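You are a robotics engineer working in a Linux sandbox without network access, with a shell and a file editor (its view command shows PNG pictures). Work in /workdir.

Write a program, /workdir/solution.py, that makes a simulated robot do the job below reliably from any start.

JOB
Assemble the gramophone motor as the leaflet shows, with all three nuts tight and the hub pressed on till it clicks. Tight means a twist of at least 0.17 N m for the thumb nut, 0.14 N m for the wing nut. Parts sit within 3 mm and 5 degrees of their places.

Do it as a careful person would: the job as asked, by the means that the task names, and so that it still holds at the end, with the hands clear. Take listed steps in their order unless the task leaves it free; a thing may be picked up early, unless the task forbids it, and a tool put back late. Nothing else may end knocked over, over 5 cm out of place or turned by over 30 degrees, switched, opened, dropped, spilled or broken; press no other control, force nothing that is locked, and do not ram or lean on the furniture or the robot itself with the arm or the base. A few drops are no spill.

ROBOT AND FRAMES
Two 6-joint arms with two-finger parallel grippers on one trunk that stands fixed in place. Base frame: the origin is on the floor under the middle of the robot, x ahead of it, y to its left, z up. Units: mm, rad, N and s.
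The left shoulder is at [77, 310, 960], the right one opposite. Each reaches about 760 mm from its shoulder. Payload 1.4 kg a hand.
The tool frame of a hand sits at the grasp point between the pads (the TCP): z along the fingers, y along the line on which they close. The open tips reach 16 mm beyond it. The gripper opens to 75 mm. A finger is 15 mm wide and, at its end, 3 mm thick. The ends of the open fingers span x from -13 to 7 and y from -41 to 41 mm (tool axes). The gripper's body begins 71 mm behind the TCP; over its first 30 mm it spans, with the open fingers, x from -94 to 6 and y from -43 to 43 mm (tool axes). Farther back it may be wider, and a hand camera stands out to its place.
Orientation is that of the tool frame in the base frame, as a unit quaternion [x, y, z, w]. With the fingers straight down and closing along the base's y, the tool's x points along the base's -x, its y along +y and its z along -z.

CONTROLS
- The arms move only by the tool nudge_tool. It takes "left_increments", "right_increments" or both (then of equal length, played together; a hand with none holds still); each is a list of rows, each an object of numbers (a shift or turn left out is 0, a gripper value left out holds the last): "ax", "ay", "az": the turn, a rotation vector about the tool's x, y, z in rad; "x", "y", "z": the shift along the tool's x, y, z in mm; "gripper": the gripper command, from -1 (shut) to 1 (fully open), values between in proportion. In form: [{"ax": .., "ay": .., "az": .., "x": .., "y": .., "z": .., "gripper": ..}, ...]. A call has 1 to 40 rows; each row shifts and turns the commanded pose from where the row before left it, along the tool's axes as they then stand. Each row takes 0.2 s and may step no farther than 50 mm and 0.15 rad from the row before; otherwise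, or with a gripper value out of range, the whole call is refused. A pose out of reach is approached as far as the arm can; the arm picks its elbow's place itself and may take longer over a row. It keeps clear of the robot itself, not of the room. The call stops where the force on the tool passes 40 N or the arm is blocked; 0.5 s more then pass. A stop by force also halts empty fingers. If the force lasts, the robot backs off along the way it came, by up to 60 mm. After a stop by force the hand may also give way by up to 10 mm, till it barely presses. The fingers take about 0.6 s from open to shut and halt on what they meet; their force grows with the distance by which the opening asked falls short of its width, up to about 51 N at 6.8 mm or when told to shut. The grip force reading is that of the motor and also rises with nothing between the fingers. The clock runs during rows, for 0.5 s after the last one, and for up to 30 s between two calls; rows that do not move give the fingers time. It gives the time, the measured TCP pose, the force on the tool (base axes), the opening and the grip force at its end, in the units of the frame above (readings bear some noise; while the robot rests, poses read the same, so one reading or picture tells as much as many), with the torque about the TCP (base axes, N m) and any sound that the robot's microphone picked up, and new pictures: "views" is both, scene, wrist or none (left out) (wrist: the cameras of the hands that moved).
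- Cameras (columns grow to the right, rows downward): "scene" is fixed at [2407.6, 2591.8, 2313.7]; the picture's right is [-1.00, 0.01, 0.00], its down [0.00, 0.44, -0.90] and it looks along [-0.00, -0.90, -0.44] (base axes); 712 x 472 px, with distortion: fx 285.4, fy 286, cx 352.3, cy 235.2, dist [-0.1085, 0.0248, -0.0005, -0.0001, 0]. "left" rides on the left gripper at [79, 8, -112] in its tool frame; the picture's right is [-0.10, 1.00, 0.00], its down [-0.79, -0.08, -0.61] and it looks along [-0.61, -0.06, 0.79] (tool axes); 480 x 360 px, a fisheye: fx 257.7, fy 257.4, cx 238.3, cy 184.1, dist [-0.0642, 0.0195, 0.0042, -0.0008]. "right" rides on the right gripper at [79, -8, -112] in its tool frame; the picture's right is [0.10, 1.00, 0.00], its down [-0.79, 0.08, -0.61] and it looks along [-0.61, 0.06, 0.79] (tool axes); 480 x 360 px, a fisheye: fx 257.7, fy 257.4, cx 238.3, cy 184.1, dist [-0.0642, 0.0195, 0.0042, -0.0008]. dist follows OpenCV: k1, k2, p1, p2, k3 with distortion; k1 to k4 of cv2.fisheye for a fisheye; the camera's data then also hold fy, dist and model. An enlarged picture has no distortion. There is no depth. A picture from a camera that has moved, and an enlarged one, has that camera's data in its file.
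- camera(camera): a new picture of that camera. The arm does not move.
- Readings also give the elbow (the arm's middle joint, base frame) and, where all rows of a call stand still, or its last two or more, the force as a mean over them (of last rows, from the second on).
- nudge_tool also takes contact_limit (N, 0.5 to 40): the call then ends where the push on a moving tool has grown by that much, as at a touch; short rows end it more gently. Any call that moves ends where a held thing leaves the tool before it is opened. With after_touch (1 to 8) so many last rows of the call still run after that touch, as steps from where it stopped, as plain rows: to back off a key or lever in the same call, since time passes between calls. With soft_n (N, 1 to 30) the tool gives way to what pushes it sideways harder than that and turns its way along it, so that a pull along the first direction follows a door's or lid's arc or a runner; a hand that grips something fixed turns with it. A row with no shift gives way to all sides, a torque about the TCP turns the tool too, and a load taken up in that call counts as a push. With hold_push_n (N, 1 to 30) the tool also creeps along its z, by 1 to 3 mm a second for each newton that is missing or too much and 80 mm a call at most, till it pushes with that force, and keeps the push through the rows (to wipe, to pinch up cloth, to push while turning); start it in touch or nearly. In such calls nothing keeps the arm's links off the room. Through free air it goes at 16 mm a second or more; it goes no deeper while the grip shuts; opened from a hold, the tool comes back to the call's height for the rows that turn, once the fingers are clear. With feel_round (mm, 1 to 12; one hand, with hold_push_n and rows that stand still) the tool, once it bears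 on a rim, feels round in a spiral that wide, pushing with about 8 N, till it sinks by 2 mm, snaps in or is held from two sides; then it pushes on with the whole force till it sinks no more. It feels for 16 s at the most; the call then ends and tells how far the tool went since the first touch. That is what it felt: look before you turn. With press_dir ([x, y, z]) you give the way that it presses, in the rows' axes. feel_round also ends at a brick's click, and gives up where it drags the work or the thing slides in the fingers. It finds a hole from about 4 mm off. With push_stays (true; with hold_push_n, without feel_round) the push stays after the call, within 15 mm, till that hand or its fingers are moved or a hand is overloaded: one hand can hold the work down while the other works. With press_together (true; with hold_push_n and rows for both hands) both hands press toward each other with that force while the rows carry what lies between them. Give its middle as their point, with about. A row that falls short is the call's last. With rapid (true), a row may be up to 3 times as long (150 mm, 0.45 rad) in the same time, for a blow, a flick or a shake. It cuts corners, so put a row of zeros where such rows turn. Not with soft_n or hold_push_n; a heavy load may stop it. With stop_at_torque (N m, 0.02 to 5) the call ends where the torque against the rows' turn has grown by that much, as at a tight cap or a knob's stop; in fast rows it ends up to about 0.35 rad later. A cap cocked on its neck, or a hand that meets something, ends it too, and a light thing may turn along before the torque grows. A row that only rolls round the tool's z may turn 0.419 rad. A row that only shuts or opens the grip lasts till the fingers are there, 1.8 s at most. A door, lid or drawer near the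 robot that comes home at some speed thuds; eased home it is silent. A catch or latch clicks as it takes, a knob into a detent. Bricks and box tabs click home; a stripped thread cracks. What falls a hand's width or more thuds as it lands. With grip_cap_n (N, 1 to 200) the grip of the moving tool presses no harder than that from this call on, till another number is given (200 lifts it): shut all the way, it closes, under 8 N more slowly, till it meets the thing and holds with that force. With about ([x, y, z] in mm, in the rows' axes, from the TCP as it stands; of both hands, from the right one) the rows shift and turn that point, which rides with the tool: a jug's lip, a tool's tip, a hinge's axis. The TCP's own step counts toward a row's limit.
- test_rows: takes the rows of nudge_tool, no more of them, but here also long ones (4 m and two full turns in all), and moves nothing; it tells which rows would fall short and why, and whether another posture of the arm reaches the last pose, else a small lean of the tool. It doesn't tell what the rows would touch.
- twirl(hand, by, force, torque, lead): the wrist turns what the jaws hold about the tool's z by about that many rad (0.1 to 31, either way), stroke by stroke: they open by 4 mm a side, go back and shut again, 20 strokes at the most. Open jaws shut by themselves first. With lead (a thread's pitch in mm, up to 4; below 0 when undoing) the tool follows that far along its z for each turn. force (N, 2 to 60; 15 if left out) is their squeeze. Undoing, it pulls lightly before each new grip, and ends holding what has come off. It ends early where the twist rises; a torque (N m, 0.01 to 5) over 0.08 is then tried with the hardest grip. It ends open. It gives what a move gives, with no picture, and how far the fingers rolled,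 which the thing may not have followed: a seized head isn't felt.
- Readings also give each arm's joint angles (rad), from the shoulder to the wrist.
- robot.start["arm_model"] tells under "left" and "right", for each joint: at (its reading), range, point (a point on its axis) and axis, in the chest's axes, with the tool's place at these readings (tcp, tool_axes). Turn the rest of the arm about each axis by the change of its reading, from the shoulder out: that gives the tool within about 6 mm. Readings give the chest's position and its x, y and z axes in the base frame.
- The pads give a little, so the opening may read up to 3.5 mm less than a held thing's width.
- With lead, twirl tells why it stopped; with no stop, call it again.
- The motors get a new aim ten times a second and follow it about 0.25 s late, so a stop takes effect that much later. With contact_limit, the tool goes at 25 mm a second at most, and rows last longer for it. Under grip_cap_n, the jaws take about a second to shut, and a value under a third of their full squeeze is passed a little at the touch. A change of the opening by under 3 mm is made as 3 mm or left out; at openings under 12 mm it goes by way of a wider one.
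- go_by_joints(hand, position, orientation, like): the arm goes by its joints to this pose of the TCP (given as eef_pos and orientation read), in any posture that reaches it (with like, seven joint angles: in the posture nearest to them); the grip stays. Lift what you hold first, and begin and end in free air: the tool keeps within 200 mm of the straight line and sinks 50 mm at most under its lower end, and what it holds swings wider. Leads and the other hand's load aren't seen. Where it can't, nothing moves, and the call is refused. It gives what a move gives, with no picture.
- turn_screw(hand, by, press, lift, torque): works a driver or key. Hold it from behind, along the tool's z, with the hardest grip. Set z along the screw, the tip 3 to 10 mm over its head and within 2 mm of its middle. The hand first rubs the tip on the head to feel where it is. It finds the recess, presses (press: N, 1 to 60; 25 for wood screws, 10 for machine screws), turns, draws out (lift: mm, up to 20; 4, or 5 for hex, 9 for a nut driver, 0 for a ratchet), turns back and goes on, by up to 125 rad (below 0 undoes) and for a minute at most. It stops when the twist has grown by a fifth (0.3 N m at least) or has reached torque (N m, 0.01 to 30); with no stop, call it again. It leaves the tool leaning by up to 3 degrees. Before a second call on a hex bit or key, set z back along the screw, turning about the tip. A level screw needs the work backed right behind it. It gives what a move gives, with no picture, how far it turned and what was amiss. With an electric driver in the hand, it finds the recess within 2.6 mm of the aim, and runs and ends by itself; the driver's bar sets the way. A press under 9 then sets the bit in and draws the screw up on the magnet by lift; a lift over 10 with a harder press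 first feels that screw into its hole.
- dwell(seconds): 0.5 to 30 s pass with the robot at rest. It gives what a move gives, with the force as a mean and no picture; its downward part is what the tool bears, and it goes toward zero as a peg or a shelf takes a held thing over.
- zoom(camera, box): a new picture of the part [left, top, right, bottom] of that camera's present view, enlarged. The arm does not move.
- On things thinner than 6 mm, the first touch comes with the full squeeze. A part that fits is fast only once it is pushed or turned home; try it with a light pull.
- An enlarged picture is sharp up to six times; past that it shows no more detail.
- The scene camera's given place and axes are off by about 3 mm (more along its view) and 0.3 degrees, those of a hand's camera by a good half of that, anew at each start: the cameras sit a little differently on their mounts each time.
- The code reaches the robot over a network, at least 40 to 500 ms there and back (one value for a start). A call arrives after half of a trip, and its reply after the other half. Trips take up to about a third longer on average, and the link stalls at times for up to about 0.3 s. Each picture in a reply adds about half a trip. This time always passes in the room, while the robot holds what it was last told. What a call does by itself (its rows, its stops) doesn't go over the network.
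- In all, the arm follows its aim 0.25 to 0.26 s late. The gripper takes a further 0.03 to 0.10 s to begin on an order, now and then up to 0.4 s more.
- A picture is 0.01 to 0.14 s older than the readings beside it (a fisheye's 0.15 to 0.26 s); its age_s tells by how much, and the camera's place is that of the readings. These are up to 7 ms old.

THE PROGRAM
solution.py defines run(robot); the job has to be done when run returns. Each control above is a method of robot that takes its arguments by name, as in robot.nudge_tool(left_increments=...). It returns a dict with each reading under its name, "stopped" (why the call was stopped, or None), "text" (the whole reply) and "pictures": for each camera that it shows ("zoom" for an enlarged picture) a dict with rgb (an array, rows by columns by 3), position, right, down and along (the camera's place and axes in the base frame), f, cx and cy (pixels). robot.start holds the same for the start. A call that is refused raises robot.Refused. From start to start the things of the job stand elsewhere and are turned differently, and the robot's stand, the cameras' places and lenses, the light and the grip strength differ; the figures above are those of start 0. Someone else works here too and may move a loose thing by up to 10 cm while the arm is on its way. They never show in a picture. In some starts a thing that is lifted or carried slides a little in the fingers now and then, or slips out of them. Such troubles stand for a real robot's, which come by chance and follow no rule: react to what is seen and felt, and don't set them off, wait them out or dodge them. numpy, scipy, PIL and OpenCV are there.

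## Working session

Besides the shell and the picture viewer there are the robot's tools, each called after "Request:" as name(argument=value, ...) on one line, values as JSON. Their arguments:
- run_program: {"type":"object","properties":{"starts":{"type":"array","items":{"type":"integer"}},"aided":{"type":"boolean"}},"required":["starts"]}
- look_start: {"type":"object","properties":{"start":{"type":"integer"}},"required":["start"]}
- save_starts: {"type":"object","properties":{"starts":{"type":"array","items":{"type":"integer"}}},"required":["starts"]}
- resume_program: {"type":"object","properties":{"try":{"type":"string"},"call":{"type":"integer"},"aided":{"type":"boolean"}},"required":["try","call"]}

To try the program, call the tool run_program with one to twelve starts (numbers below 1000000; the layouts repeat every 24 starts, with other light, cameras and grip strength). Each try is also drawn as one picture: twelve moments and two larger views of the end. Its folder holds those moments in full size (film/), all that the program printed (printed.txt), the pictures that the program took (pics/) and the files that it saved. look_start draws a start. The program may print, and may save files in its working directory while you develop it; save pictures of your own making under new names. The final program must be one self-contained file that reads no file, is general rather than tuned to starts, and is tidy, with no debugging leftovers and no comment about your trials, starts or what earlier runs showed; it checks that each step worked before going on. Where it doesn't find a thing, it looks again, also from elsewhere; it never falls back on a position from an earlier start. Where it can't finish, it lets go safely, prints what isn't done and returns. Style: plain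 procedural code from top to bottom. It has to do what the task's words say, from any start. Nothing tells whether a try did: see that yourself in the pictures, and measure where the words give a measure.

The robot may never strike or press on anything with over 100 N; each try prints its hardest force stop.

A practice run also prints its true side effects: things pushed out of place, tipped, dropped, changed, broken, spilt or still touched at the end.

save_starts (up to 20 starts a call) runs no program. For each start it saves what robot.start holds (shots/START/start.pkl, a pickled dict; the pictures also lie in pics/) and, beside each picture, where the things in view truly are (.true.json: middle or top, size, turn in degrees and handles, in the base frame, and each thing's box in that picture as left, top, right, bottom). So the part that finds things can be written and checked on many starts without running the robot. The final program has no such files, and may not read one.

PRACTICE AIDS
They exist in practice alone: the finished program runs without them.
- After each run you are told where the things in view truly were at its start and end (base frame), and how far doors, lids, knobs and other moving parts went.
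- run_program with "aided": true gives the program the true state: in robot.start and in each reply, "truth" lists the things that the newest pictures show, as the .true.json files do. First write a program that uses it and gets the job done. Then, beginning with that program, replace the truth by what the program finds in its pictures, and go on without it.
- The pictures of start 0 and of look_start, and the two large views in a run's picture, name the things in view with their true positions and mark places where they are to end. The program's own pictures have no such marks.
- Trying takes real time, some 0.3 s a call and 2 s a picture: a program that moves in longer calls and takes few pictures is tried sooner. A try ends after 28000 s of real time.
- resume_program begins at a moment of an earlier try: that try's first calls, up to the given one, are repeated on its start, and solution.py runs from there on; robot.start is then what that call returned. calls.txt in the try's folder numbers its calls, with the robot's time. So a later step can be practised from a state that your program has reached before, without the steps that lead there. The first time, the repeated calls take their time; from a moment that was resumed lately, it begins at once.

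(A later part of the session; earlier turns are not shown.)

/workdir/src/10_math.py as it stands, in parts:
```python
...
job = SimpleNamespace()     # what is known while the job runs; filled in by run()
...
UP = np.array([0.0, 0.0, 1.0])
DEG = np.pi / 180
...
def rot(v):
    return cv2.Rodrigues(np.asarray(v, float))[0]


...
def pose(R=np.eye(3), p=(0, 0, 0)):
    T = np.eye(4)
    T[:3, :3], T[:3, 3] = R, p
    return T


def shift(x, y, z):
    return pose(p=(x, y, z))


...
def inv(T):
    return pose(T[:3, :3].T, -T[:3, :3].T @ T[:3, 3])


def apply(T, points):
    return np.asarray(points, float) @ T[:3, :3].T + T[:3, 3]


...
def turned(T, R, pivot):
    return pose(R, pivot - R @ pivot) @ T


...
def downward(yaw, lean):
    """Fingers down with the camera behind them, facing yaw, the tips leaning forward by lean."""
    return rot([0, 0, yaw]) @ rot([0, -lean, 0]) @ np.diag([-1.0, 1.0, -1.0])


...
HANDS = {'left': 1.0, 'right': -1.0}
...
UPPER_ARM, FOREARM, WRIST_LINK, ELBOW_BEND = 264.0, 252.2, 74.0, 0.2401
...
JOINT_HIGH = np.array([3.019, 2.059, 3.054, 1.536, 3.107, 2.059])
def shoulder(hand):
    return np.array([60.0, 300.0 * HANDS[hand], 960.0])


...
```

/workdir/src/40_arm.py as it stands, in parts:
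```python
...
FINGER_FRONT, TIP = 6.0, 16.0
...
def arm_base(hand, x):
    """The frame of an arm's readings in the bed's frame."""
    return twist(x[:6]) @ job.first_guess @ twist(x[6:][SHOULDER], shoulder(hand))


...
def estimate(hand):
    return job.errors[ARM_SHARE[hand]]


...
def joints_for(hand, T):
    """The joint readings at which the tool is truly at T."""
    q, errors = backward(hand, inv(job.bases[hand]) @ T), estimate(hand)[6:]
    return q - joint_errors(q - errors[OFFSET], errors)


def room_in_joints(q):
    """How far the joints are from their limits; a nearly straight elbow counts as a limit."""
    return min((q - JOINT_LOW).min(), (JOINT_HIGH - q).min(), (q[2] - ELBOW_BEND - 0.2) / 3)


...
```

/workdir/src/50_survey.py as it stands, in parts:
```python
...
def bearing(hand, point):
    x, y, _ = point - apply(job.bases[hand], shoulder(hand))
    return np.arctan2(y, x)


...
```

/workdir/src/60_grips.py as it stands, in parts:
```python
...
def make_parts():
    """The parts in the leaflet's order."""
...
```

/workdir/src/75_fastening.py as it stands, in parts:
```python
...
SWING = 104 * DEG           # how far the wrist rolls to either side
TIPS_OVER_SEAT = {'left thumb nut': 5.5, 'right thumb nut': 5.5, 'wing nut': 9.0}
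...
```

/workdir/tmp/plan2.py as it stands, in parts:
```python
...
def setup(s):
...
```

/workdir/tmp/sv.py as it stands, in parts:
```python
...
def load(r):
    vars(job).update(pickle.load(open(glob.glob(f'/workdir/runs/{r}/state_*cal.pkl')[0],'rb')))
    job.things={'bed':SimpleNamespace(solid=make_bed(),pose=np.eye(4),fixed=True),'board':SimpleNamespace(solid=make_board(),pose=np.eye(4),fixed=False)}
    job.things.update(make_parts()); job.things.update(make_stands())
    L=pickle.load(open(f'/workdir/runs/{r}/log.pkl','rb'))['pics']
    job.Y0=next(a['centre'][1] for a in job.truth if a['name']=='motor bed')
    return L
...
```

```bash
cd /workdir; cat > tmp/t1.py <<'EOF'
exec(open('/workdir/tmp/plan2.py').read().split("if __name__")[0])
for s in (4,2,0,6,16):
    Y0=setup(s)
    for name in TIPS_OVER_SEAT:
      thing=job.things[name]
      for hand in HANDS:
        tips = thing.seat[:3, 3] + TIPS_OVER_SEAT[name] * UP
        if np.hypot(*(apply(job.bases[hand],shoulder(hand))-tips)[:2])>540: continue
        for lean in (15,25):
            middle = pose(downward(bearing(hand, tips), lean * DEG), tips) @ shift(-2, 0, -TIP)
            Q=np.array([joints_for(hand,turned(middle, rot(angle * UP), tips)) for angle in np.linspace(-SWING, SWING, 7)])
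            print(Y0,name,hand,lean,'bend',((Q[:,2]-ELBOW_BEND)/DEG).round(0),'j4 room',((JOINT_HIGH[3]-Q[:,3])/DEG).round(0),'j6',(Q[[0,-1],5]/DEG).round(0))
print(estimate('left')[6:12]/DEG,estimate('right')[6:12]/DEG, job.bases['left'])
EOF
python3 tmp/t1.py
```

```text
-135.0 left thumb nut left 15 bend [-1. -1. 17. 21. 17. -1. -1.] j4 room [-10.  -1.  15.  20.  15.  -1.  -9.] j6 [-102.  107.]
-135.0 left thumb nut left 25 bend [-1. 21. 46. 53. 46. 21. -1.] j4 room [-13.  13.  38.  46.  38.  13. -13.] j6 [-107.  112.]
-135.0 left thumb nut right 15 bend [36. 44. 50. 52. 50. 44. 36.] j4 room [ 9. 22. 32. 35. 32. 22.  9.] j6 [ 109. -101.]
-135.0 left thumb nut right 25 bend [24. 52. 66. 71. 67. 52. 24.] j4 room [-0. 28. 48. 55. 48. 28. -1.] j6 [ 114. -106.]
-135.0 right thumb nut right 15 bend [70. 75. 79. 80. 79. 75. 70.] j4 room [24. 35. 43. 47. 43. 35. 24.] j6 [ 109. -101.]
-135.0 right thumb nut right 25 bend [65. 80. 91. 94. 91. 80. 65.] j4 room [17. 39. 56. 63. 56. 39. 17.] j6 [ 115. -106.]
-135.0 wing nut right 15 bend [48. 55. 60. 61. 60. 55. 48.] j4 room [13. 25. 34. 38. 34. 25. 13.] j6 [ 109. -101.]
-135.0 wing nut right 25 bend [41. 61. 74. 79. 74. 61. 41.] j4 room [ 6. 30. 49. 56. 49. 30.  6.] j6 [ 114. -106.]
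-85.0 left thumb nut left 15 bend [24. 35. 42. 44. 42. 35. 24.] j4 room [ 2. 17. 27. 31. 27. 17.  2.] j6 [-102.  107.]
-85.0 left thumb nut left 25 bend [-1. 44. 60. 65. 60. 44. -1.] j4 room [-14.  23.  44.  51.  44.  23. -14.] j6 [-107.  112.]
-85.0 left thumb nut right 15 bend [ 0. 22. 32. 35. 32. 22.  0.] j4 room [-8. 12. 24. 28. 24. 12. -8.] j6 [ 109. -101.]
-85.0 left thumb nut right 25 bend [ 0. 35. 54. 60. 54. 35.  0.] j4 room [-12.  21.  42.  50.  43.  21. -12.] j6 [ 113. -105.]
-85.0 right thumb nut right 15 bend [67. 72. 75. 77. 75. 72. 67.] j4 room [22. 33. 42. 45. 42. 33. 22.] j6 [ 109. -101.]
-85.0 right thumb nut right 25 bend [61. 76. 88. 92. 88. 76. 61.] j4 room [16. 38. 55. 62. 55. 38. 16.] j6 [ 114. -106.]
-85.0 wing nut left 15 bend [-1. -1. 11. 17. 11. -1. -1.] j4 room [-11.  -2.  11.  17.  11.  -2. -11.] j6 [-102.  107.]
-85.0 wing nut left 25 bend [-1. 17. 44. 51. 44. 17. -1.] j4 room [-14.  10.  36.  43.  36.  10. -14.] j6 [-107.  112.]
-85.0 wing nut right 15 bend [33. 42. 48. 50. 48. 42. 33.] j4 room [ 6. 19. 29. 33. 29. 19.  6.] j6 [ 109. -101.]
-85.0 wing nut right 25 bend [21. 50. 65. 70. 65. 50. 20.] j4 room [-4. 26. 45. 52. 45. 26. -4.] j6 [ 114. -106.]
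-35.0 left thumb nut left 15 bend [43. 50. 55. 57. 55. 50. 43.] j4 room [11. 23. 33. 36. 33. 23. 11.] j6 [-102.  107.]
-35.0 left thumb nut left 25 bend [34. 57. 71. 75. 71. 57. 35.] j4 room [ 3. 29. 48. 55. 48. 29.  3.] j6 [-107.  112.]
-35.0 right thumb nut right 15 bend [60. 66. 70. 71. 70. 66. 60.] j4 room [20. 31. 40. 43. 40. 31. 20.] j6 [ 109. -101.]
-35.0 right thumb nut right 25 bend [54. 71. 83. 87. 83. 71. 54.] j4 room [13. 36. 54. 60. 54. 36. 13.] j6 [ 114. -106.]
-35.0 wing nut left 15 bend [20. 32. 39. 42. 39. 32. 20.] j4 room [-1. 14. 25. 28. 25. 14. -1.] j6 [-102.  107.]
-35.0 wing nut left 25 bend [-1. 42. 59. 64. 59. 42. -1.] j4 room [-15.  21.  42.  49.  42.  21. -15.] j6 [-107.  112.]
-35.0 wing nut right 15 bend [ 0. 18. 29. 33. 29. 18.  0.] j4 room [-10.   8.  21.  25.  21.   8. -10.] j6 [ 109. -101.]
-35.0 wing nut right 25 bend [ 0. 33. 53. 59. 53. 32.  0.] j4 room [-13.  18.  40.  48.  40.  18. -13.] j6 [ 113. -105.]
15.0 left thumb nut left 15 bend [55. 60. 65. 66. 65. 60. 55.] j4 room [16. 28. 37. 40. 37. 28. 16.] j6 [-102.  107.]
15.0 left thumb nut left 25 bend [48. 66. 78. 83. 78. 66. 48.] j4 room [ 9. 33. 51. 58. 51. 33.  9.] j6 [-108.  112.]
15.0 right thumb nut right 15 bend [51. 57. 62. 63. 62. 57. 51.] j4 room [15. 27. 37. 40. 37. 27. 15.] j6 [ 109. -101.]
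15.0 right thumb nut right 25 bend [43. 63. 76. 80. 76. 63. 43.] j4 room [ 8. 33. 51. 58. 51. 33.  8.] j6 [ 114. -106.]
15.0 wing nut left 15 bend [41. 48. 54. 55. 54. 48. 41.] j4 room [ 9. 21. 31. 34. 31. 21.  9.] j6 [-102.  107.]
15.0 wing nut left 25 bend [32. 55. 69. 74. 69. 55. 32.] j4 room [ 1. 27. 46. 53. 46. 27.  1.] j6 [-108.  112.]
65.0 left thumb nut left 15 bend [62. 68. 71. 73. 71. 68. 62.] j4 room [19. 31. 40. 43. 40. 31. 19.] j6 [-102.  107.]
65.0 left thumb nut left 25 bend [57. 73. 84. 88. 84. 73. 57.] j4 room [13. 35. 53. 60. 53. 35. 13.] j6 [-108.  113.]
65.0 right thumb nut left 15 bend [-1. -1. 18. 22. 18. -1. -1.] j4 room [-10.  -1.  16.  21.  16.  -1. -10.] j6 [-102.  107.]
65.0 right thumb nut left 25 bend [-1. 22. 46. 53. 46. 22. -1.] j4 room [-13.  13.  38.  46.  38.  13. -13.] j6 [-107.  112.]
65.0 right thumb nut right 15 bend [36. 44. 50. 52. 50. 44. 36.] j4 room [ 9. 22. 32. 35. 32. 22.  9.] j6 [ 109. -101.]
65.0 right thumb nut right 25 bend [25. 52. 67. 72. 67. 52. 25.] j4 room [-0. 28. 48. 55. 48. 28. -0.] j6 [ 114. -106.]
65.0 wing nut left 15 bend [53. 59. 63. 65. 63. 59. 53.] j4 room [14. 26. 35. 38. 35. 26. 14.] j6 [-102.  107.]
65.0 wing nut left 25 bend [46. 65. 77. 81. 77. 65. 46.] j4 room [ 7. 31. 49. 55. 49. 31.  7.] j6 [-108.  112.]
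[ 0.42  0.57  0.79 -1.74  0.18 -2.57] [ 0.24  1.25 -0.36 -0.    0.74 -4.21] [[   1.     -0.01   -0.02 -444.38]
 [   0.01    1.     -0.    -63.9 ]
 [   0.02    0.      1.   -753.8 ]
 [   0.      0.      0.      1.  ]]
```

```bash
cd /workdir; cat > tmp/t1.py <<'EOF'
exec(open('/workdir/tmp/dev.py').read())
P=make_parts()
for f in glob.glob('runs/0*/state_*cal.pkl'):
    vars(job).update(pickle.load(open(f,'rb')))
    if not job.sights or len({s[0] for s in job.sights})<2: continue
    B=job.bases['left']; o=inv(B)[:3,3]
    print(f,'bed at',o.round(0),'off',(estimate('left')[6:12]/DEG).round(1),(estimate('right')[6:12]/DEG).round(1))
    Y=min((-135,-85,-35,15,65),key=lambda y:abs(y-o[1])); g=job.first_guess
    for Y0,name in ((-35,'wing nut'),(-85,'wing nut'),(-85,'left thumb nut')):
      job.first_guess=shift(0,Y-Y0,0)@g; job.bases={h:arm_base(h,estimate(h)) for h in HANDS}; out=[]
      tips = P[name].seat[:3, 3] + TIPS_OVER_SEAT[name] * UP
      for hand in HANDS:
        for lean in (8,11,15):
            middle = pose(downward(bearing(hand, tips), lean * DEG), tips) @ shift(-2, 0, -TIP)
            Q=np.array([joints_for(hand,turned(middle, rot(angle * UP), tips)) for angle in np.linspace(-90, 90, 7)*DEG])
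            out.append(f'{hand[0]}{lean}:{min(room_in_joints(q) for q in Q)/DEG:.1f}')
      print('   ',Y0,name,*out)
EOF
python3 tmp/t1.py
```

```text
runs/009_start18/state_0038_cal.pkl bed at [465.  70. 744.] off [-0.9  0.3  1.1 -1.2 -1.  -3.1] [ 0.2  0.6 -0.  -1.3 -0.5  4.7]
    -35 wing nut l8:2.2 l11:5.5 l15:5.4 r8:-6.5 r11:-6.7 r15:-7.1
    -85 wing nut l8:-6.9 l11:-6.9 l15:-6.9 r8:4.1 r11:6.9 r15:6.8
    -85 left thumb nut l8:3.7 l11:6.6 l15:6.5 r8:-5.7 r11:-5.7 r15:-5.9
runs/030_start17/state_0068_cal.pkl bed at [462. -31. 744.] off [-0.8  0.7  0.3  0.8 -0.5  1. ] [ 0.4  0.3  0.8 -1.9 -0.8  0. ]
    -35 wing nut l8:2.6 l11:5.8 l15:5.7 r8:-7.2 r11:-7.3 r15:-7.7
    -85 wing nut l8:-6.1 l11:-6.1 l15:-6.1 r8:4.8 r11:7.3 r15:7.2
    -85 left thumb nut l8:4.2 l11:6.9 l15:6.8 r8:-6.5 r11:-6.5 r15:-6.5
runs/009_start1/state_0038_cal.pkl bed at [462. -36. 743.] off [ 0.4  0.6  0.8 -1.7  0.2 -2.6] [ 0.2  1.2 -0.4 -0.   0.7 -4.2]
    -35 wing nut l8:1.2 l11:4.8 l15:4.7 r8:-5.6 r11:-5.8 r15:-6.1
    -85 wing nut l8:-6.7 l11:-6.8 l15:-7.2 r8:6.2 r11:8.5 r15:8.4
    -85 left thumb nut l8:2.7 l11:5.8 l15:5.7 r8:-5.4 r11:-0.3 r15:-0.6
runs/031_start16/state_0066_cal.pkl bed at [462.  59. 742.] off [ 0.6  0.3  1.1 -2.  -0.6  0.4] [-1.5  0.9  0.7  1.6 -1.2  1.8]
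    -35 wing nut l8:-1.2 l11:3.6 l15:3.4 r8:-6.4 r11:-1.8 r15:-2.4
    -85 wing nut l8:-6.9 l11:-7.1 l15:-7.4 r8:6.4 r11:8.6 r15:8.5
    -85 left thumb nut l8:0.7 l11:4.5 l15:4.4 r8:-6.4 r11:0.4 r15:0.1
runs/031_start4/state_0070_cal.pkl bed at [ 451. -139.  746.] off [-0.1  1.2 -0.1  2.7  0.  -0.5] [-0.1  0.8  0.2  2.4 -0.4 -3.3]
    -35 wing nut l8:5.1 l11:7.7 l15:7.6 r8:-6.0 r11:2.2 r15:2.0
    -85 wing nut l8:-5.7 l11:-5.7 l15:-5.7 r8:8.2 r11:10.2 r15:10.1
    -85 left thumb nut l8:6.2 l11:8.5 l15:8.5 r8:-1.4 r11:3.7 r15:3.6
runs/030_start22/state_0067_cal.pkl bed at [454. -44. 748.] off [ 0.8  0.1  0.6  0.5 -0.9  0.8] [-1.7  0.5  0.9  3.4 -1.2  1.8]
    -35 wing nut l8:2.9 l11:5.9 l15:5.8 r8:-1.5 r11:3.6 r15:3.4
    -85 wing nut l8:-6.3 l11:-6.3 l15:-6.3 r8:8.7 r11:10.6 r15:10.5
    -85 left thumb nut l8:3.8 l11:6.7 l15:6.6 r8:0.5 r11:4.5 r15:4.4
```

```bash
cd /workdir && ls -la src tmp | head -100 && cat mk.sh && wc -l src/*.py
```

```text
src:
total 224
drwxr-xr-x  2 agent agent  4096 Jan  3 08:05 .
drwxr-xr-x 10 agent agent  4096 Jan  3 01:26 ..
-rw-r--r--  1 agent agent  4123 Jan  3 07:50 10_math.py
-rw-r--r--  1 agent agent  7904 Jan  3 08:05 20_solids.py
-rw-r--r--  1 agent agent  6141 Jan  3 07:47 25_things.py
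-rw-r--r--  1 agent agent 11258 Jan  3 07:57 30_vision.py
-rw-r--r--  1 agent agent 17245 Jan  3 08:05 40_arm.py
-rw-r--r--  1 agent agent  4837 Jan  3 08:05 50_survey.py
-rw-r--r--  1 agent agent 11227 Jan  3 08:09 55_finding.py
-rw-r--r--  1 agent agent 11285 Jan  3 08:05 60_grips.py
-rw-r--r--  1 agent agent 11296 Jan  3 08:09 70_handling.py
-rw-r--r--  1 agent agent  4066 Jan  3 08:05 75_fastening.py
-rw-r--r--  1 agent agent  2771 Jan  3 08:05 80_job.py
-rw-r--r--  1 agent agent  4443 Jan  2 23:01 base0.py
-rw-r--r--  1 agent agent  5903 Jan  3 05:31 devhook.py
-rw-r--r--  1 agent agent  8143 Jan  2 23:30 eng0.py
-rw-r--r--  1 agent agent  1121 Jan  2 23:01 exp1.py
-rw-r--r--  1 agent agent  1778 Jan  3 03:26 exp10.py
-rw-r--r--  1 agent agent   867 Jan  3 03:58 exp11.py
-rw-r--r--  1 agent agent   900 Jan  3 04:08 exp12.py
-rw-r--r--  1 agent agent  1038 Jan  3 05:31 exp13.py
-rw-r--r--  1 agent agent  1948 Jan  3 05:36 exp14.py
-rw-r--r--  1 agent agent  1634 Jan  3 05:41 exp15.py
-rw-r--r--  1 agent agent  2204 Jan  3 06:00 exp16.py
-rw-r--r--  1 agent agent  1822 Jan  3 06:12 exp17.py
-rw-r--r--  1 agent agent  3136 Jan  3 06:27 exp18.py
-rw-r--r--  1 agent agent  1553 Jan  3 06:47 exp19.py
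-rw-r--r--  1 agent agent  1979 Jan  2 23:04 exp2.py
-rw-r--r--  1 agent agent  1329 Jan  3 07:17 exp20.py
-rw-r--r--  1 agent agent  1620 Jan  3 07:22 exp21.py
-rw-r--r--  1 agent agent  1754 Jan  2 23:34 exp3.py
-rw-r--r--  1 agent agent  1983 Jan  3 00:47 exp4.py
-rw-r--r--  1 agent agent  1116 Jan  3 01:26 exp5.py
-rw-r--r--  1 agent agent  3845 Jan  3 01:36 exp6.py
-rw-r--r--  1 agent agent  1624 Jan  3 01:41 exp7.py
-rw-r--r--  1 agent agent  1254 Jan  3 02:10 exp8.py
-rw-r--r--  1 agent agent  1421 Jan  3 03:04 exp9.py

tmp:
total 259900
drwxr-xr-x  3 agent agent      4096 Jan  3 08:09 .
drwxr-xr-x 10 agent agent      4096 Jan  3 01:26 ..
-rw-r--r--  1 agent agent   1640178 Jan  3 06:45 a.png
-rw-r--r--  1 agent agent      3179 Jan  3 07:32 a0.txt
-rw-r--r--  1 agent agent      2790 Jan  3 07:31 a1.txt
-rw-r--r--  1 agent agent    660317 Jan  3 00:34 b.png
-rw-r--r--  1 agent agent      1153 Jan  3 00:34 b1.py
-rw-r--r--  1 agent agent      3807 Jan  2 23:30 bedfit.pkl
-rw-r--r--  1 agent agent      1073 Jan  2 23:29 bp.py
-rw-r--r--  1 agent agent      5954 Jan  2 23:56 cal7.pkl
-rw-r--r--  1 agent agent      4176 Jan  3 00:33 dev.py
-rw-r--r--  1 agent agent       843 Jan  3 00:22 f1.py
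-rw-r--r--  1 agent agent      1228 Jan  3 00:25 f2.py
-rw-r--r--  1 agent agent      1704 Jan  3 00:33 f3.py
-rw-r--r--  1 agent agent      1318 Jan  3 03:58 fr1.py
-rw-r--r--  1 agent agent      1173 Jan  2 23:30 g1.py
-rw-r--r--  1 agent agent       986 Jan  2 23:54 g2.py
-rw-r--r--  1 agent agent      1691 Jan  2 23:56 g3.py
-rw-r--r--  1 agent agent      2466 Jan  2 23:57 g4.py
-rw-r--r--  1 agent agent      1165 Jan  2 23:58 g5.py
-rw-r--r--  1 agent agent      2049 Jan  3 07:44 g7.py
-rw-r--r--  1 agent agent   1760198 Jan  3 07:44 g7p.png
-rw-r--r--  1 agent agent   1765271 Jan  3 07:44 g7w.png
-rw-r--r--  1 agent agent      9333 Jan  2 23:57 geo.py
-rw-r--r--  1 agent agent       913 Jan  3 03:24 h1.py
-rw-r--r--  1 agent agent      1610 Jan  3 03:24 h2.py
-rw-r--r--  1 agent agent       196 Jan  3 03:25 h3.py
-rw-r--r--  1 agent agent      1150 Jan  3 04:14 h4.py
-rw-r--r--  1 agent agent      1754 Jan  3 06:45 h5.py
-rw-r--r--  1 agent agent       536 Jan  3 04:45 h6.py
-rw-r--r--  1 agent agent       558 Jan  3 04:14 hh.py
-rw-r--r--  1 agent agent   1658241 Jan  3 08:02 id.png
-rw-r--r--  1 agent agent   2202650 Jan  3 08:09 id0.png
-rw-r--r--  1 agent agent   1929900 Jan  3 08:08 id1.png
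-rw-r--r--  1 agent agent       837 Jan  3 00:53 id1.py
-rw-r--r--  1 agent agent       705 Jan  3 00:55 id2.py
-rw-r--r--  1 agent agent       667 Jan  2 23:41 k1.py
-rw-r--r--  1 agent agent      1939 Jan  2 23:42 k2.py
-rw-r--r--  1 agent agent      2053 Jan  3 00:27 k3.py
-rw-r--r--  1 agent agent       911 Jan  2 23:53 k4.py
-rw-r--r--  1 agent agent       702 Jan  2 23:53 k5.py
-rw-r--r--  1 agent agent     37795 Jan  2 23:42 kin.pkl
-rw-r--r--  1 agent agent      1123 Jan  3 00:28 l1.py
-rw-r--r--  1 agent agent       425 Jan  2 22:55 lay.py
-rw-r--r--  1 agent agent   3024217 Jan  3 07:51 leaf.png
-rw-r--r--  1 agent agent       705 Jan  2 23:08 logm.py
-rw-r--r--  1 agent agent    500897 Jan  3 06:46 m.jpg
-rw-r--r--  1 agent agent       640 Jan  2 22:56 mont.py
-rw-r--r--  1 agent agent   2057619 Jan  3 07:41 o.png
-rw-r--r--  1 agent agent       366 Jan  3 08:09 o0.txt
-rw-r--r--  1 agent agent       366 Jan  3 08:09 o1.txt
-rw-r--r--  1 agent agent       824 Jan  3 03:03 o2.txt
-rw-r--r--  1 agent agent    828107 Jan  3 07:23 odd_030_start17.png
-rw-r--r--  1 agent agent    773301 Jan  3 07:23 odd_030_start22.png
-rw-r--r--  1 agent agent    836704 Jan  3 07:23 odd_031_start16.png
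-rw-r--r--  1 agent agent    790122 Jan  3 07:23 odd_031_start4.png
-rw-r--r--  1 agent agent       930 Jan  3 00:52 p1.py
-rw-r--r--  1 agent agent      1968 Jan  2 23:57 parts.pkl
#!/bin/bash
# ./mk.sh            final build;  ./mk.sh expN [state.pkl]   dev build
cd /workdir
cat src/[1-8][0-9]_*.py > solution.py
if [ -n "$1" ]; then
  cat src/devhook.py >> solution.py
  if [ -n "$2" ]; then python3 -c "
import base64,zlib,sys
print('STATE=',repr(base64.b64encode(zlib.compress(open('$2','rb').read(),9)).decode()))" >> solution.py; fi
  cat src/$1.py >> solution.py
fi
python3 -m py_compile solution.py && wc -l solution.py
   138 src/10_math.py
   193 src/20_solids.py
   183 src/25_things.py
   209 src/30_vision.py
   401 src/40_arm.py
    99 src/50_survey.py
   220 src/55_finding.py
   218 src/60_grips.py
   226 src/70_handling.py
    90 src/75_fastening.py
    72 src/80_job.py
    95 src/base0.py
    97 src/devhook.py
   149 src/eng0.py
    21 src/exp1.py
    31 src/exp10.py
    13 src/exp11.py
    18 src/exp12.py
    21 src/exp13.py
    36 src/exp14.py
    32 src/exp15.py
    41 src/exp16.py
    32 src/exp17.py
    52 src/exp18.py
    26 src/exp19.py
    28 src/exp2.py
    15 src/exp20.py
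    22 src/exp21.py
    28 src/exp3.py
    32 src/exp4.py
    21 src/exp5.py
    58 src/exp6.py
    28 src/exp7.py
    17 src/exp8.py
    20 src/exp9.py
  2982 total
```

```bash
cd /workdir && cat src/10_math.py src/20_solids.py src/25_things.py
```

```text
"""Assembles the gramophone motor. Lengths are in mm, angles in rad, poses are 4x4 matrices."""
from functools import lru_cache
from types import SimpleNamespace

import cv2
import numpy as np
from scipy.spatial import ConvexHull
from scipy.spatial.transform import Rotation

job = SimpleNamespace()     # what is known while the job runs; filled in by run()


# ---------------------------------------------------------------- poses

UP = np.array([0.0, 0.0, 1.0])
DEG = np.pi / 180


def unit(v):
    v = np.asarray(v, float)
    return v / (np.linalg.norm(v, axis=-1, keepdims=True) + 1e-12)


def rot(v):
    return cv2.Rodrigues(np.asarray(v, float))[0]


def rotvec(R):
    return Rotation.from_matrix(R).as_rotvec()


def pose(R=np.eye(3), p=(0, 0, 0)):
    T = np.eye(4)
    T[:3, :3], T[:3, 3] = R, p
    return T


def shift(x, y, z):
    return pose(p=(x, y, z))


def spin(angle):
    return pose(rot([0, 0, angle]))


def inv(T):
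    return pose(T[:3, :3].T, -T[:3, :3].T @ T[:3, 3])


def apply(T, points):
    return np.asarray(points, float) @ T[:3, :3].T + T[:3, 3]


def twist(x, pivot=np.zeros(3)):
    """The motion that turns by x[3:] about the pivot and shifts by x[:3]."""
    R = rot(x[3:])
    return pose(R, pivot + x[:3] - R @ pivot)


def untwist(T, pivot=np.zeros(3)):
    return np.r_[apply(T, pivot) - pivot, rotvec(T[:3, :3])]


def turn_onto(a, b):
    """The least rotation that takes direction a to direction b."""
    a, b = unit(a), unit(b)
    axis = np.cross(a, b)
    if np.linalg.norm(axis) < 1e-9:
        axis = np.cross(a, [0.6, 0.8, 0.0])
    return rot(unit(axis) * np.arccos(np.clip(a @ b, -1, 1)))


def turned(T, R, pivot):
    return pose(R, pivot - R @ pivot) @ T


def angle_between(a, b):
    return np.arccos(np.clip(unit(a) @ unit(b), -1, 1))


def heading(T):
    return np.arctan2(T[1, 0], T[0, 0])


def wrap(angle, period=2 * np.pi):
    return (angle + period / 2) % period - period / 2


def downward(yaw, lean):
    """Fingers down with the camera behind them, facing yaw, the tips leaning forward by lean."""
    return rot([0, 0, yaw]) @ rot([0, -lean, 0]) @ np.diag([-1.0, 1.0, -1.0])


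# ---------------------------------------------------------------- the arms' geometry

HANDS = {'left': 1.0, 'right': -1.0}
WRIST = np.array([-44.0, 0.0, -166.3])
UPPER_ARM, FOREARM, WRIST_LINK, ELBOW_BEND = 264.0, 252.2, 74.0, 0.2401
JOINT_LOW = np.array([-2.583, -1.536, ELBOW_BEND + 0.1, -1.536, 0.035, -2.059])
JOINT_HIGH = np.array([3.019, 2.059, 3.054, 1.536, 3.107, 2.059])


def shoulder(hand):
    return np.array([60.0, 300.0 * HANDS[hand], 960.0])


def forward(hand, q):
    """The tool's pose at six joint angles."""
    side = HANDS[hand]
    a, b, c = q[1], q[1] + q[2] - ELBOW_BEND, q[1] + q[2] + q[3]
    out = 20 + UPPER_ARM * np.sin(a) + FOREARM * np.sin(b) + WRIST_LINK * np.sin(c)
    up = UPPER_ARM * np.cos(a) + FOREARM * np.cos(b) + WRIST_LINK * np.cos(c)
    swing = rot([0, 0, -side * q[0]])
    R = swing @ rot([0, c, 0]) @ rot([side * (np.pi / 2 - q[4]), 0, 0]) @ rot([0, 0, -side * q[5]])
    return pose(R, shoulder(hand) + swing @ [out, 0, up] - R @ WRIST)


def backward(hand, T):
    """The six joint angles for a pose of the tool; the elbow is straight if that is too far."""
    side = HANDS[hand]
    w = apply(T, WRIST) - shoulder(hand)
    swing = np.arctan2(w[1], w[0])
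    R = rot([0, 0, -swing]) @ T[:3, :3]
    c = np.arctan2(R[0, 2], R[2, 2]) % (2 * np.pi)
    out = np.hypot(w[0], w[1]) - 20 - WRIST_LINK * np.sin(c)
    up = w[2] - WRIST_LINK * np.cos(c)
    cosine = min((out ** 2 + up ** 2 - UPPER_ARM ** 2 - FOREARM ** 2) / (2 * UPPER_ARM * FOREARM), 1.0)
    bend = np.arccos(cosine)
    a = np.arctan2(out, up) - np.arctan2(FOREARM * np.sin(bend), UPPER_ARM + FOREARM * cosine)
    return np.array([-side * swing, a, bend + ELBOW_BEND, c - a - bend - ELBOW_BEND,
                     np.pi / 2 + side * np.arcsin(np.clip(R[1, 2], -1, 1)),
                     -side * np.arctan2(R[1, 0], R[1, 1])])


def within_limits(hand, T):
    return forward(hand, np.clip(backward(hand, T), JOINT_LOW + 0.01, JOINT_HIGH - 0.01))


# ---------------------------------------------------------------- solids
# A solid holds samples of its visible edges, the rods and convex hulls that hide things behind
# them, and convex lumps that stand for its bulk.

SAMPLE = 0.5
POINT, ALONG, FACE_A, FACE_B, BRIGHT = (slice(i, i + 3) for i in range(0, 15, 3))
LIMB, CREASE, TOOTH = 15, 16, 17


def solid():
    return SimpleNamespace(edges=np.zeros((0, 18)), rods=np.zeros((0, 5)), hulls=[], lumps=[], inset=0.25)


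def add_edge(m, points, along, face_a, face_b, bright=(0, 0, 0), limb=0.0, crease=1.0, tooth=0.0):
    """bright points to the edge's brighter side; limb is the radius of a round flank; crease is the
    edge's weight where both of its faces show; tooth is the angle from one tooth to the next."""
    rows = np.zeros((len(points), 18))
    for columns, value in ((POINT, points), (ALONG, along), (FACE_A, face_a), (FACE_B, face_b),
                           (BRIGHT, bright), (LIMB, limb), (CREASE, crease), (TOOTH, tooth)):
        rows[:, columns] = value
    m.edges = np.vstack([m.edges, rows])


def steps_along(length):
    count = max(1, int(length / SAMPLE))
    return (np.arange(count) + 0.5) / count


def add_line(m, a, b, face_a, face_b, **kind):
    a, b = np.asarray(a, float), np.asarray(b, float)
    points = a + np.outer(steps_along(np.linalg.norm(b - a)), b - a)
    add_edge(m, points, unit(b - a), face_a, face_b, **kind)


def spokes(angles):
    return np.c_[np.cos(angles), np.sin(angles), np.zeros(len(angles))]


def add_ring(m, centre, radius, face_a, face_b, hole=False):
    """The faces' normals are given as (outward, upward)."""
    out = spokes(2 * np.pi * steps_along(2 * np.pi * radius))
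    add_edge(m, centre + radius * out, np.cross(UP, out), face_a[0] * out + face_a[1] * UP,
             face_b[0] * out + face_b[1] * UP, bright=out * hole)


def add_bore(m, x, y, z, radius, facing=1):
    add_ring(m, (x, y, z), radius, (0, facing), (0, facing), hole=True)


def add_rod(m, x, y, radius, z0, z1, top_radius=None):
    top_radius = top_radius or radius
    m.rods = np.vstack([m.rods, (x, y, min(radius, top_radius), z0, z1)])
    out = spokes(np.arange(20) * np.pi / 10)
    m.lumps.append(np.vstack([(x, y, z0) + radius * out, (x, y, z1) + top_radius * out]))


def add_lathe(m, profile, x=0.0, y=0.0):
    """A turned piece; its profile of (radius, height) runs from below up. Inner corners get a ring."""
    profile = np.array(profile, float)
    normals = unit(np.diff(profile, axis=0)[:, ::-1] * [1, -1])
    for (radius, z), before, after in zip(profile[1:], normals, normals[1:]):
        add_ring(m, (x, y, z), radius, before, after)
    for (r0, z0), (r1, z1) in zip(profile, profile[1:]):
        if z1 > z0:
            add_rod(m, x, y, r0, z0, z1, r1)
            t = steps_along(z1 - z0)
            for side in (1, -1):
                add_edge(m, (x, y, z0) + np.outer(t * (z1 - z0), UP), UP, 0, 0,
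                         limb=side * (r0 + t * (r1 - r0)))


def add_post(m, x, y, radius, z0, z1, point, tip_radius):
    add_lathe(m, [(radius, z0), (radius, z1 - point), (tip_radius, z1), (0, z1)], x, y)


def add_hull(m, corners):
    corners = np.asarray(corners, float)
    m.hulls.append(np.unique(ConvexHull(corners).equations.round(4), axis=0))
    m.lumps.append(corners)


def add_prism(m, base, rise, dark=False, skip=(), **kind):
    """A convex polygon drawn out along rise; the sides listed in skip get no edges."""
    base, rise = np.asarray(base, float), np.asarray(rise, float)
    add_hull(m, np.vstack([base, base + rise]))
    up, following = unit(rise), np.roll(base, -1, 0)
    outs = unit(np.cross(following - base, up))
    outs *= np.sign(((base - base.mean(0)) * outs).sum(1))[:, None]
    for i, (a, b, out) in enumerate(zip(base, following, outs)):
        if i in skip:
            continue
        lines = [(a, b, -up), (a + rise, b + rise, up)]
        if (i - 1) % len(base) not in skip:
            lines.append((a, a + rise, outs[i - 1]))
        for start, end, face in lines:
            add_line(m, start, end, out, face, bright=(out + face) * dark, **kind)


def oblong(x0, x1, y0, y1, z):
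    return np.array([(x0, y0, z), (x1, y0, z), (x1, y1, z), (x0, y1, z)], float)


def add_box(m, x0, x1, y0, y1, z0, z1, **kind):
    add_prism(m, oblong(x0, x1, y0, y1, z0), (0, 0, z1 - z0), **kind)


def add_gear(m, count, tooth, z0, z1, uprights=False):
    """tooth lists the corners of one tooth as (fraction of the pitch, radius)."""
    radii = [radius for _, radius in tooth]
    add_rod(m, 0, 0, max(radii), z0, z1)
    m.rods[-1, 2] = np.mean(radii)
    angles = [(i + part) * 2 * np.pi / count for i in range(count) for part, _ in tooth]
    corners = spokes(angles) * np.tile(radii, count)[:, None]
    outs, pitch = unit(np.cross(np.roll(corners, -1, 0) - corners, UP)), 2 * np.pi / count
    for i, (a, b, out) in enumerate(zip(corners, np.roll(corners, -1, 0), outs)):
        add_line(m, a + z1 * UP, b + z1 * UP, out, UP, tooth=pitch)
        add_line(m, a + z0 * UP, b + z0 * UP, out, -UP, tooth=pitch)
        if uprights and radii[i % len(tooth)] == max(radii):
            add_line(m, a + z0 * UP, a + z1 * UP, out, outs[i - 1], crease=0.3, tooth=pitch)


def spur(root, tip):
    return [(-0.4, root), (-0.1, tip), (0.1, tip), (0.4, root)]


def moved_edges(edges, T):
    edges = edges.copy()
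    edges[:, :15] = (edges[:, :15].reshape(-1, 3) @ T[:3, :3].T).reshape(-1, 15)
    edges[:, POINT] += T[:3, 3]
    return edges


def tooth_phases(edges, count):
    """The edges with their teeth turned on by even shares of a pitch."""
    plain, teeth = edges[edges[:, TOOTH] == 0], edges[edges[:, TOOTH] > 0]
    if len(teeth) == 0:
        return [edges]
    return [np.vstack([plain, moved_edges(teeth, spin(teeth[0, TOOTH] * (i / count - 0.5)))]) for i in range(count)]


def joined(pieces):
    """One solid from upright (solid, pose) pieces; how their teeth are turned counts as unknown."""
    whole = solid()
    for m, T in pieces:
        whole.edges = np.vstack([whole.edges, moved_edges(m.edges[m.edges[:, TOOTH] == 0], T)])
        for x, y, radius, z0, z1 in m.rods:
            x, y, lift = apply(T, (x, y, 0))
            whole.rods = np.vstack([whole.rods, (x, y, radius, z0 + lift, z1 + lift)])
        whole.hulls += [planes @ inv(T) for planes in m.hulls]
        whole.lumps += [apply(T, corners) for corners in m.lumps]
    return whole


def corners_of(m):
    return np.vstack(m.lumps)


def middle_of(m, T):
    corners = corners_of(m)
    return apply(T, (corners.min(0) + corners.max(0)) / 2)


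def size_of(m):
    return np.linalg.norm(np.ptp(corners_of(m), axis=0))


def swollen(m, by):
    """The solid, hiding a little more than it does."""
    return SimpleNamespace(**{**vars(m), 'inset': -by})


def hidden(m, eye, points):
    """Which of the points the solid hides from the eye; all in the solid's frame."""
    rays, inset = eye - points, m.inset
    x, y, radius, z0, z1 = m.rods.T
    px, py = points[:, :1] - x, points[:, 1:2] - y
    a = (rays[:, :2] ** 2).sum(1)[:, None] + 1e-9
    b = px * rays[:, :1] + py * rays[:, 1:2]
    square = b * b - a * (px * px + py * py - (radius - inset) ** 2)
    root = np.sqrt(np.maximum(square, 0))
    low = (z0 + inset / 2 - points[:, 2:]) / (rays[:, 2:] + 1e-9)
    high = (z1 - inset / 2 - points[:, 2:]) / (rays[:, 2:] + 1e-9)
    enter = np.maximum(np.maximum((-b - root) / a, np.minimum(low, high)), 0)
    leave = np.minimum(np.minimum((-b + root) / a, np.maximum(low, high)), 1)
    covered = ((square > 0) & (enter < leave)).any(1)
    for planes in m.hulls:
        rate = rays @ planes[:, :3].T + 1e-9
        t = -(points @ planes[:, :3].T + planes[:, 3] + inset) / rate
        enter = np.maximum(np.where(rate < 0, t, 0).max(1), 0)
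        covered |= enter < np.minimum(np.where(rate > 0, t, 1).min(1), 1)
    return covered


# ---------------------------------------------------------------- the things of the job
# Each stands on z = 0, and a part's origin lies on the axis of its bore. The bed's own frame (x away
# from the robot, y to its left) is the frame in which all the work is planned.

STUD, ARBOR, WHEEL_POST, BUSH, GOVERNOR_POST = 100.0, 50.0, 5.0, -31.0, -59.0     # y on the bed
PLATE_TOP, WASHER_TOP, BRIDGE_LEVEL, BRIDGE_TOP = 16.0, 18.0, 78.0, 86.0          # z on the bed
BRAKE_X, BRAKE_PINS = -31.0, (-46.0, -72.0)
PAWL_PIN, STOP_PIN = (10.9, 23.5), (-5.0, 20.55)
BOARD_TOP, TABLE_TOP = 0.0, -12.0
BOARD = (-140.0, 160.0, -400.0, 400.0)                                            # the board under the bed


def make_bed():
    m = solid()
    add_box(m, -54.6, 54.6, -119.6, 119.6, 0.4, 15.6, dark=True, crease=0)
    label = oblong(-52, -38, 0, 100, PLATE_TOP)
    for a, b in zip(label, np.roll(label, -1, 0)):
        add_line(m, a, b, UP, UP, bright=unit(np.cross(UP, b - a)))
    for y in (STUD, -STUD):
        add_post(m, 0, y, 3, PLATE_TOP, 103, 1.5, 2)
    for y, washer, radius, top, point, tip in ((ARBOR, 7.95, 4, 105, 1.6, 2.95), (WHEEL_POST, 6.95, 3, 85, 2, 1.2),
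                                               (GOVERNOR_POST, 6.35, 2.45, 85, 2, 1)):
        add_lathe(m, [(washer, PLATE_TOP), (washer, WASHER_TOP), (0, WASHER_TOP)], 0, y)
        add_post(m, 0, y, radius, WASHER_TOP, top, point, tip)
    add_lathe(m, [(7.9, PLATE_TOP), (7.9, 36), (0, 36)], 0, BUSH)
    add_bore(m, 0, BUSH, 36, 3.6)
    for y in BRAKE_PINS:
        add_post(m, BRAKE_X, y, 2.25, PLATE_TOP, 25.1, 1.5, 1.4)
    return m


def make_barrel():
    m = solid()
    add_gear(m, 72, spur(34.75, 37), 0, 4)
    add_lathe(m, [(29, 4), (29, 30.7), (0, 30.7)])
    add_lathe(m, [(8.8, 30.7), (8.8, 32), (0, 32)])
    add_bore(m, 0, 0, 32, 4.25)
    add_bore(m, 0, 0, 0, 4.25, facing=-1)
    return m


def make_spindle():
    m = solid()
    add_lathe(m, [(0, 0), (2, 0), (3.45, 2), (3.45, 21.5)])
    add_gear(m, 44, spur(20.9, 22.6), 21.5, 25.3)
    add_lathe(m, [(3.45, 25.3), (3.45, 35)])
    add_lathe(m, [(8.7, 35), (8.7, 48)])
    add_lathe(m, [(8, 48), (3.45, 48), (3.45, 86.6), (2, 90), (0, 90)])
    return m


def make_second_wheel():
    m = solid()
    add_lathe(m, [(9.9, 0), (9.9, 8)])
    add_lathe(m, [(6.3, 8), (6.3, 36)])
    add_gear(m, 56, spur(27, 28.85), 35.8, 39.75)
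    add_lathe(m, [(8.85, 39.75), (8.85, 55.7), (0, 55.7)])
    add_bore(m, 0, 0, 55.9, 3.3)
    return m


def make_governor():
    m = solid()
    add_lathe(m, [(0, 0), (5, 0), (5, 17), (6.7, 17), (6.7, 27), (4.75, 27), (4.75, 50.6)])
    add_rod(m, 0, 0, 13, 37, 47)
    add_lathe(m, [(0, 50.6), (16, 50.6), (16, 58), (0, 58)])
    add_bore(m, 0, 0, 58, 2.55)
    return m


def make_brake():
    m = solid()
    add_box(m, -8.8, 8.8, -18.85, 18.85, 0, 10)
    add_box(m, -5.75, 6.8, -6.8, 6.8, 10, 61)
    add_box(m, 6.8, 14, -4.8, 4.8, 52, 60)
    for y in (-13, 13):
        add_bore(m, 0, y, 10, 2.9)
    return m


def make_pillar():
    m = solid()
    add_lathe(m, [(0, 0.2), (8, 0.2), (8, 61.8), (0, 61.8)])
    add_bore(m, 0, 0, 62, 3.3)
    add_bore(m, 0, 0, 0, 3.3, facing=-1)
    return m


def make_bridge():
    m = solid()
    add_box(m, -20, 20, -116, 116, 0, 8)
    for y, radius in ((STUD, 3.45), (-STUD, 3.45), (ARBOR, 4.45), (WHEEL_POST, 3.5), (BUSH, 4.35), (GOVERNOR_POST, 2.95)):
        add_bore(m, 0, y, 8, radius)
    add_post(m, *PAWL_PIN, 2.15, 8, 19, 1.1, 1.1)
    add_post(m, *STOP_PIN, 1.5, 8, 15, 1, 0.6)
    return m


def make_thumb_nut():
    m = solid()
    add_lathe(m, [(0, 0), (7, 0), (7, 4.2)])
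    add_lathe(m, [(11.7, 4.2), (11.7, 13.8)])
    add_gear(m, 24, [(-0.4, 11.45), (-0.18, 11.93), (0.18, 11.93), (0.4, 11.45)], 4.2, 13.8)
    add_bore(m, 0, 0, 14, 3.35)
    add_bore(m, 0, 0, 0, 3.35, facing=-1)
    return m


def make_ratchet():
    m = solid()
    add_gear(m, 24, [(0, 17.25), (0.2, 20.1)], 0, 8, uprights=True)
    add_bore(m, 0, 0, 8, 4.35)
    add_bore(m, 0, 0, 0, 4.35, facing=-1)
    return m


def make_pawl():
    m = solid()
    add_lathe(m, [(0, 0), (5.45, 0), (5.45, 10), (0, 10)])
    m.edges = m.edges[m.edges[:, 0] < 3.6]
    add_prism(m, [(3.4, -3.7, 0), (20.8, -1.7, 0), (18.7, 3.3, 0), (3.4, 4.45, 0)], (0, 0, 10), skip=(3,))
    add_bore(m, 0, 0, 10, 2.45)
    add_bore(m, 0, 0, 0, 2.45, facing=-1)
    return m


def make_wing_nut():
    m = solid()
    add_lathe(m, [(0, 0), (8, 0), (8, 11.5), (0, 11.5)])
    add_bore(m, 0, 0, 11.5, 4.25)
    add_bore(m, 0, 0, 0, 4.25, facing=-1)
    wing = [(7.7, 2.3), (19.8, 8.4), (20.9, 10), (20.9, 18.7), (18.8, 21), (12.5, 20.5), (7.7, 12)]
    for side in (1, -1):
        add_prism(m, [(-2, side * y, z) for y, z in wing], (4, 0, 0), skip=(6,))
    return m


def make_hub():
    m = solid()
    add_lathe(m, [(0, 0), (10.8, 0), (10.8, 12.6), (24, 12.6), (24, 20.8), (0, 20.8)])
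    add_lathe(m, [(22.2, 20.8), (22.2, 21.8), (0, 21.8)])
    add_lathe(m, [(9, 21.8), (3.5, 21.8), (3.5, 29.5), (1.5, 32), (0, 32)])
    return m


def make_peg_board():
    m = solid()
    add_box(m, -69.6, 69.6, -109.6, 109.6, 0.4, 7.6, crease=0.3)
    m.hulls = []
    add_lathe(m, [(11, 8), (11, 24), (0, 24)], 40, -75)
    return m


def make_bridge_rest():
    m = solid()
    for y in (-80, 80):
        add_box(m, -30, 30, y - 5, y + 5, 0, 10)
    add_box(m, -5, 5, -75, 75, 0, 10)
    return m


def make_leaflet():
    """A sheet that leans back on its foot; its bulk rises in steps."""
    m = solid()
    add_prism(m, [(0, -210, 0), (140, -210, 265), (144, -210, 263), (5, -210, 0)], (0, 420, 0))
    add_box(m, 3, 193, -210, 210, 0, 2)
    m.lumps = [np.vstack([oblong(x, 193, -210, 210, z) for z in (0, (x + 7) * 265 / 140)]) for x in range(0, 140, 7)]
    return m


def make_board():
    m = solid()
    add_box(m, *BOARD, TABLE_TOP, BOARD_TOP)
    m.hulls[0] = m.hulls[0] @ shift(0, 0, 2)
    return m


def make_unexplored():
    """The room that is left free till the bench has been looked over."""
    m = solid()
    m.lumps = [oblong(*BOARD, 100)] + [oblong(188 + 8 * step, 520, -290, 220, 14 * (step + 1)) for step in range(24)]
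    return m
```

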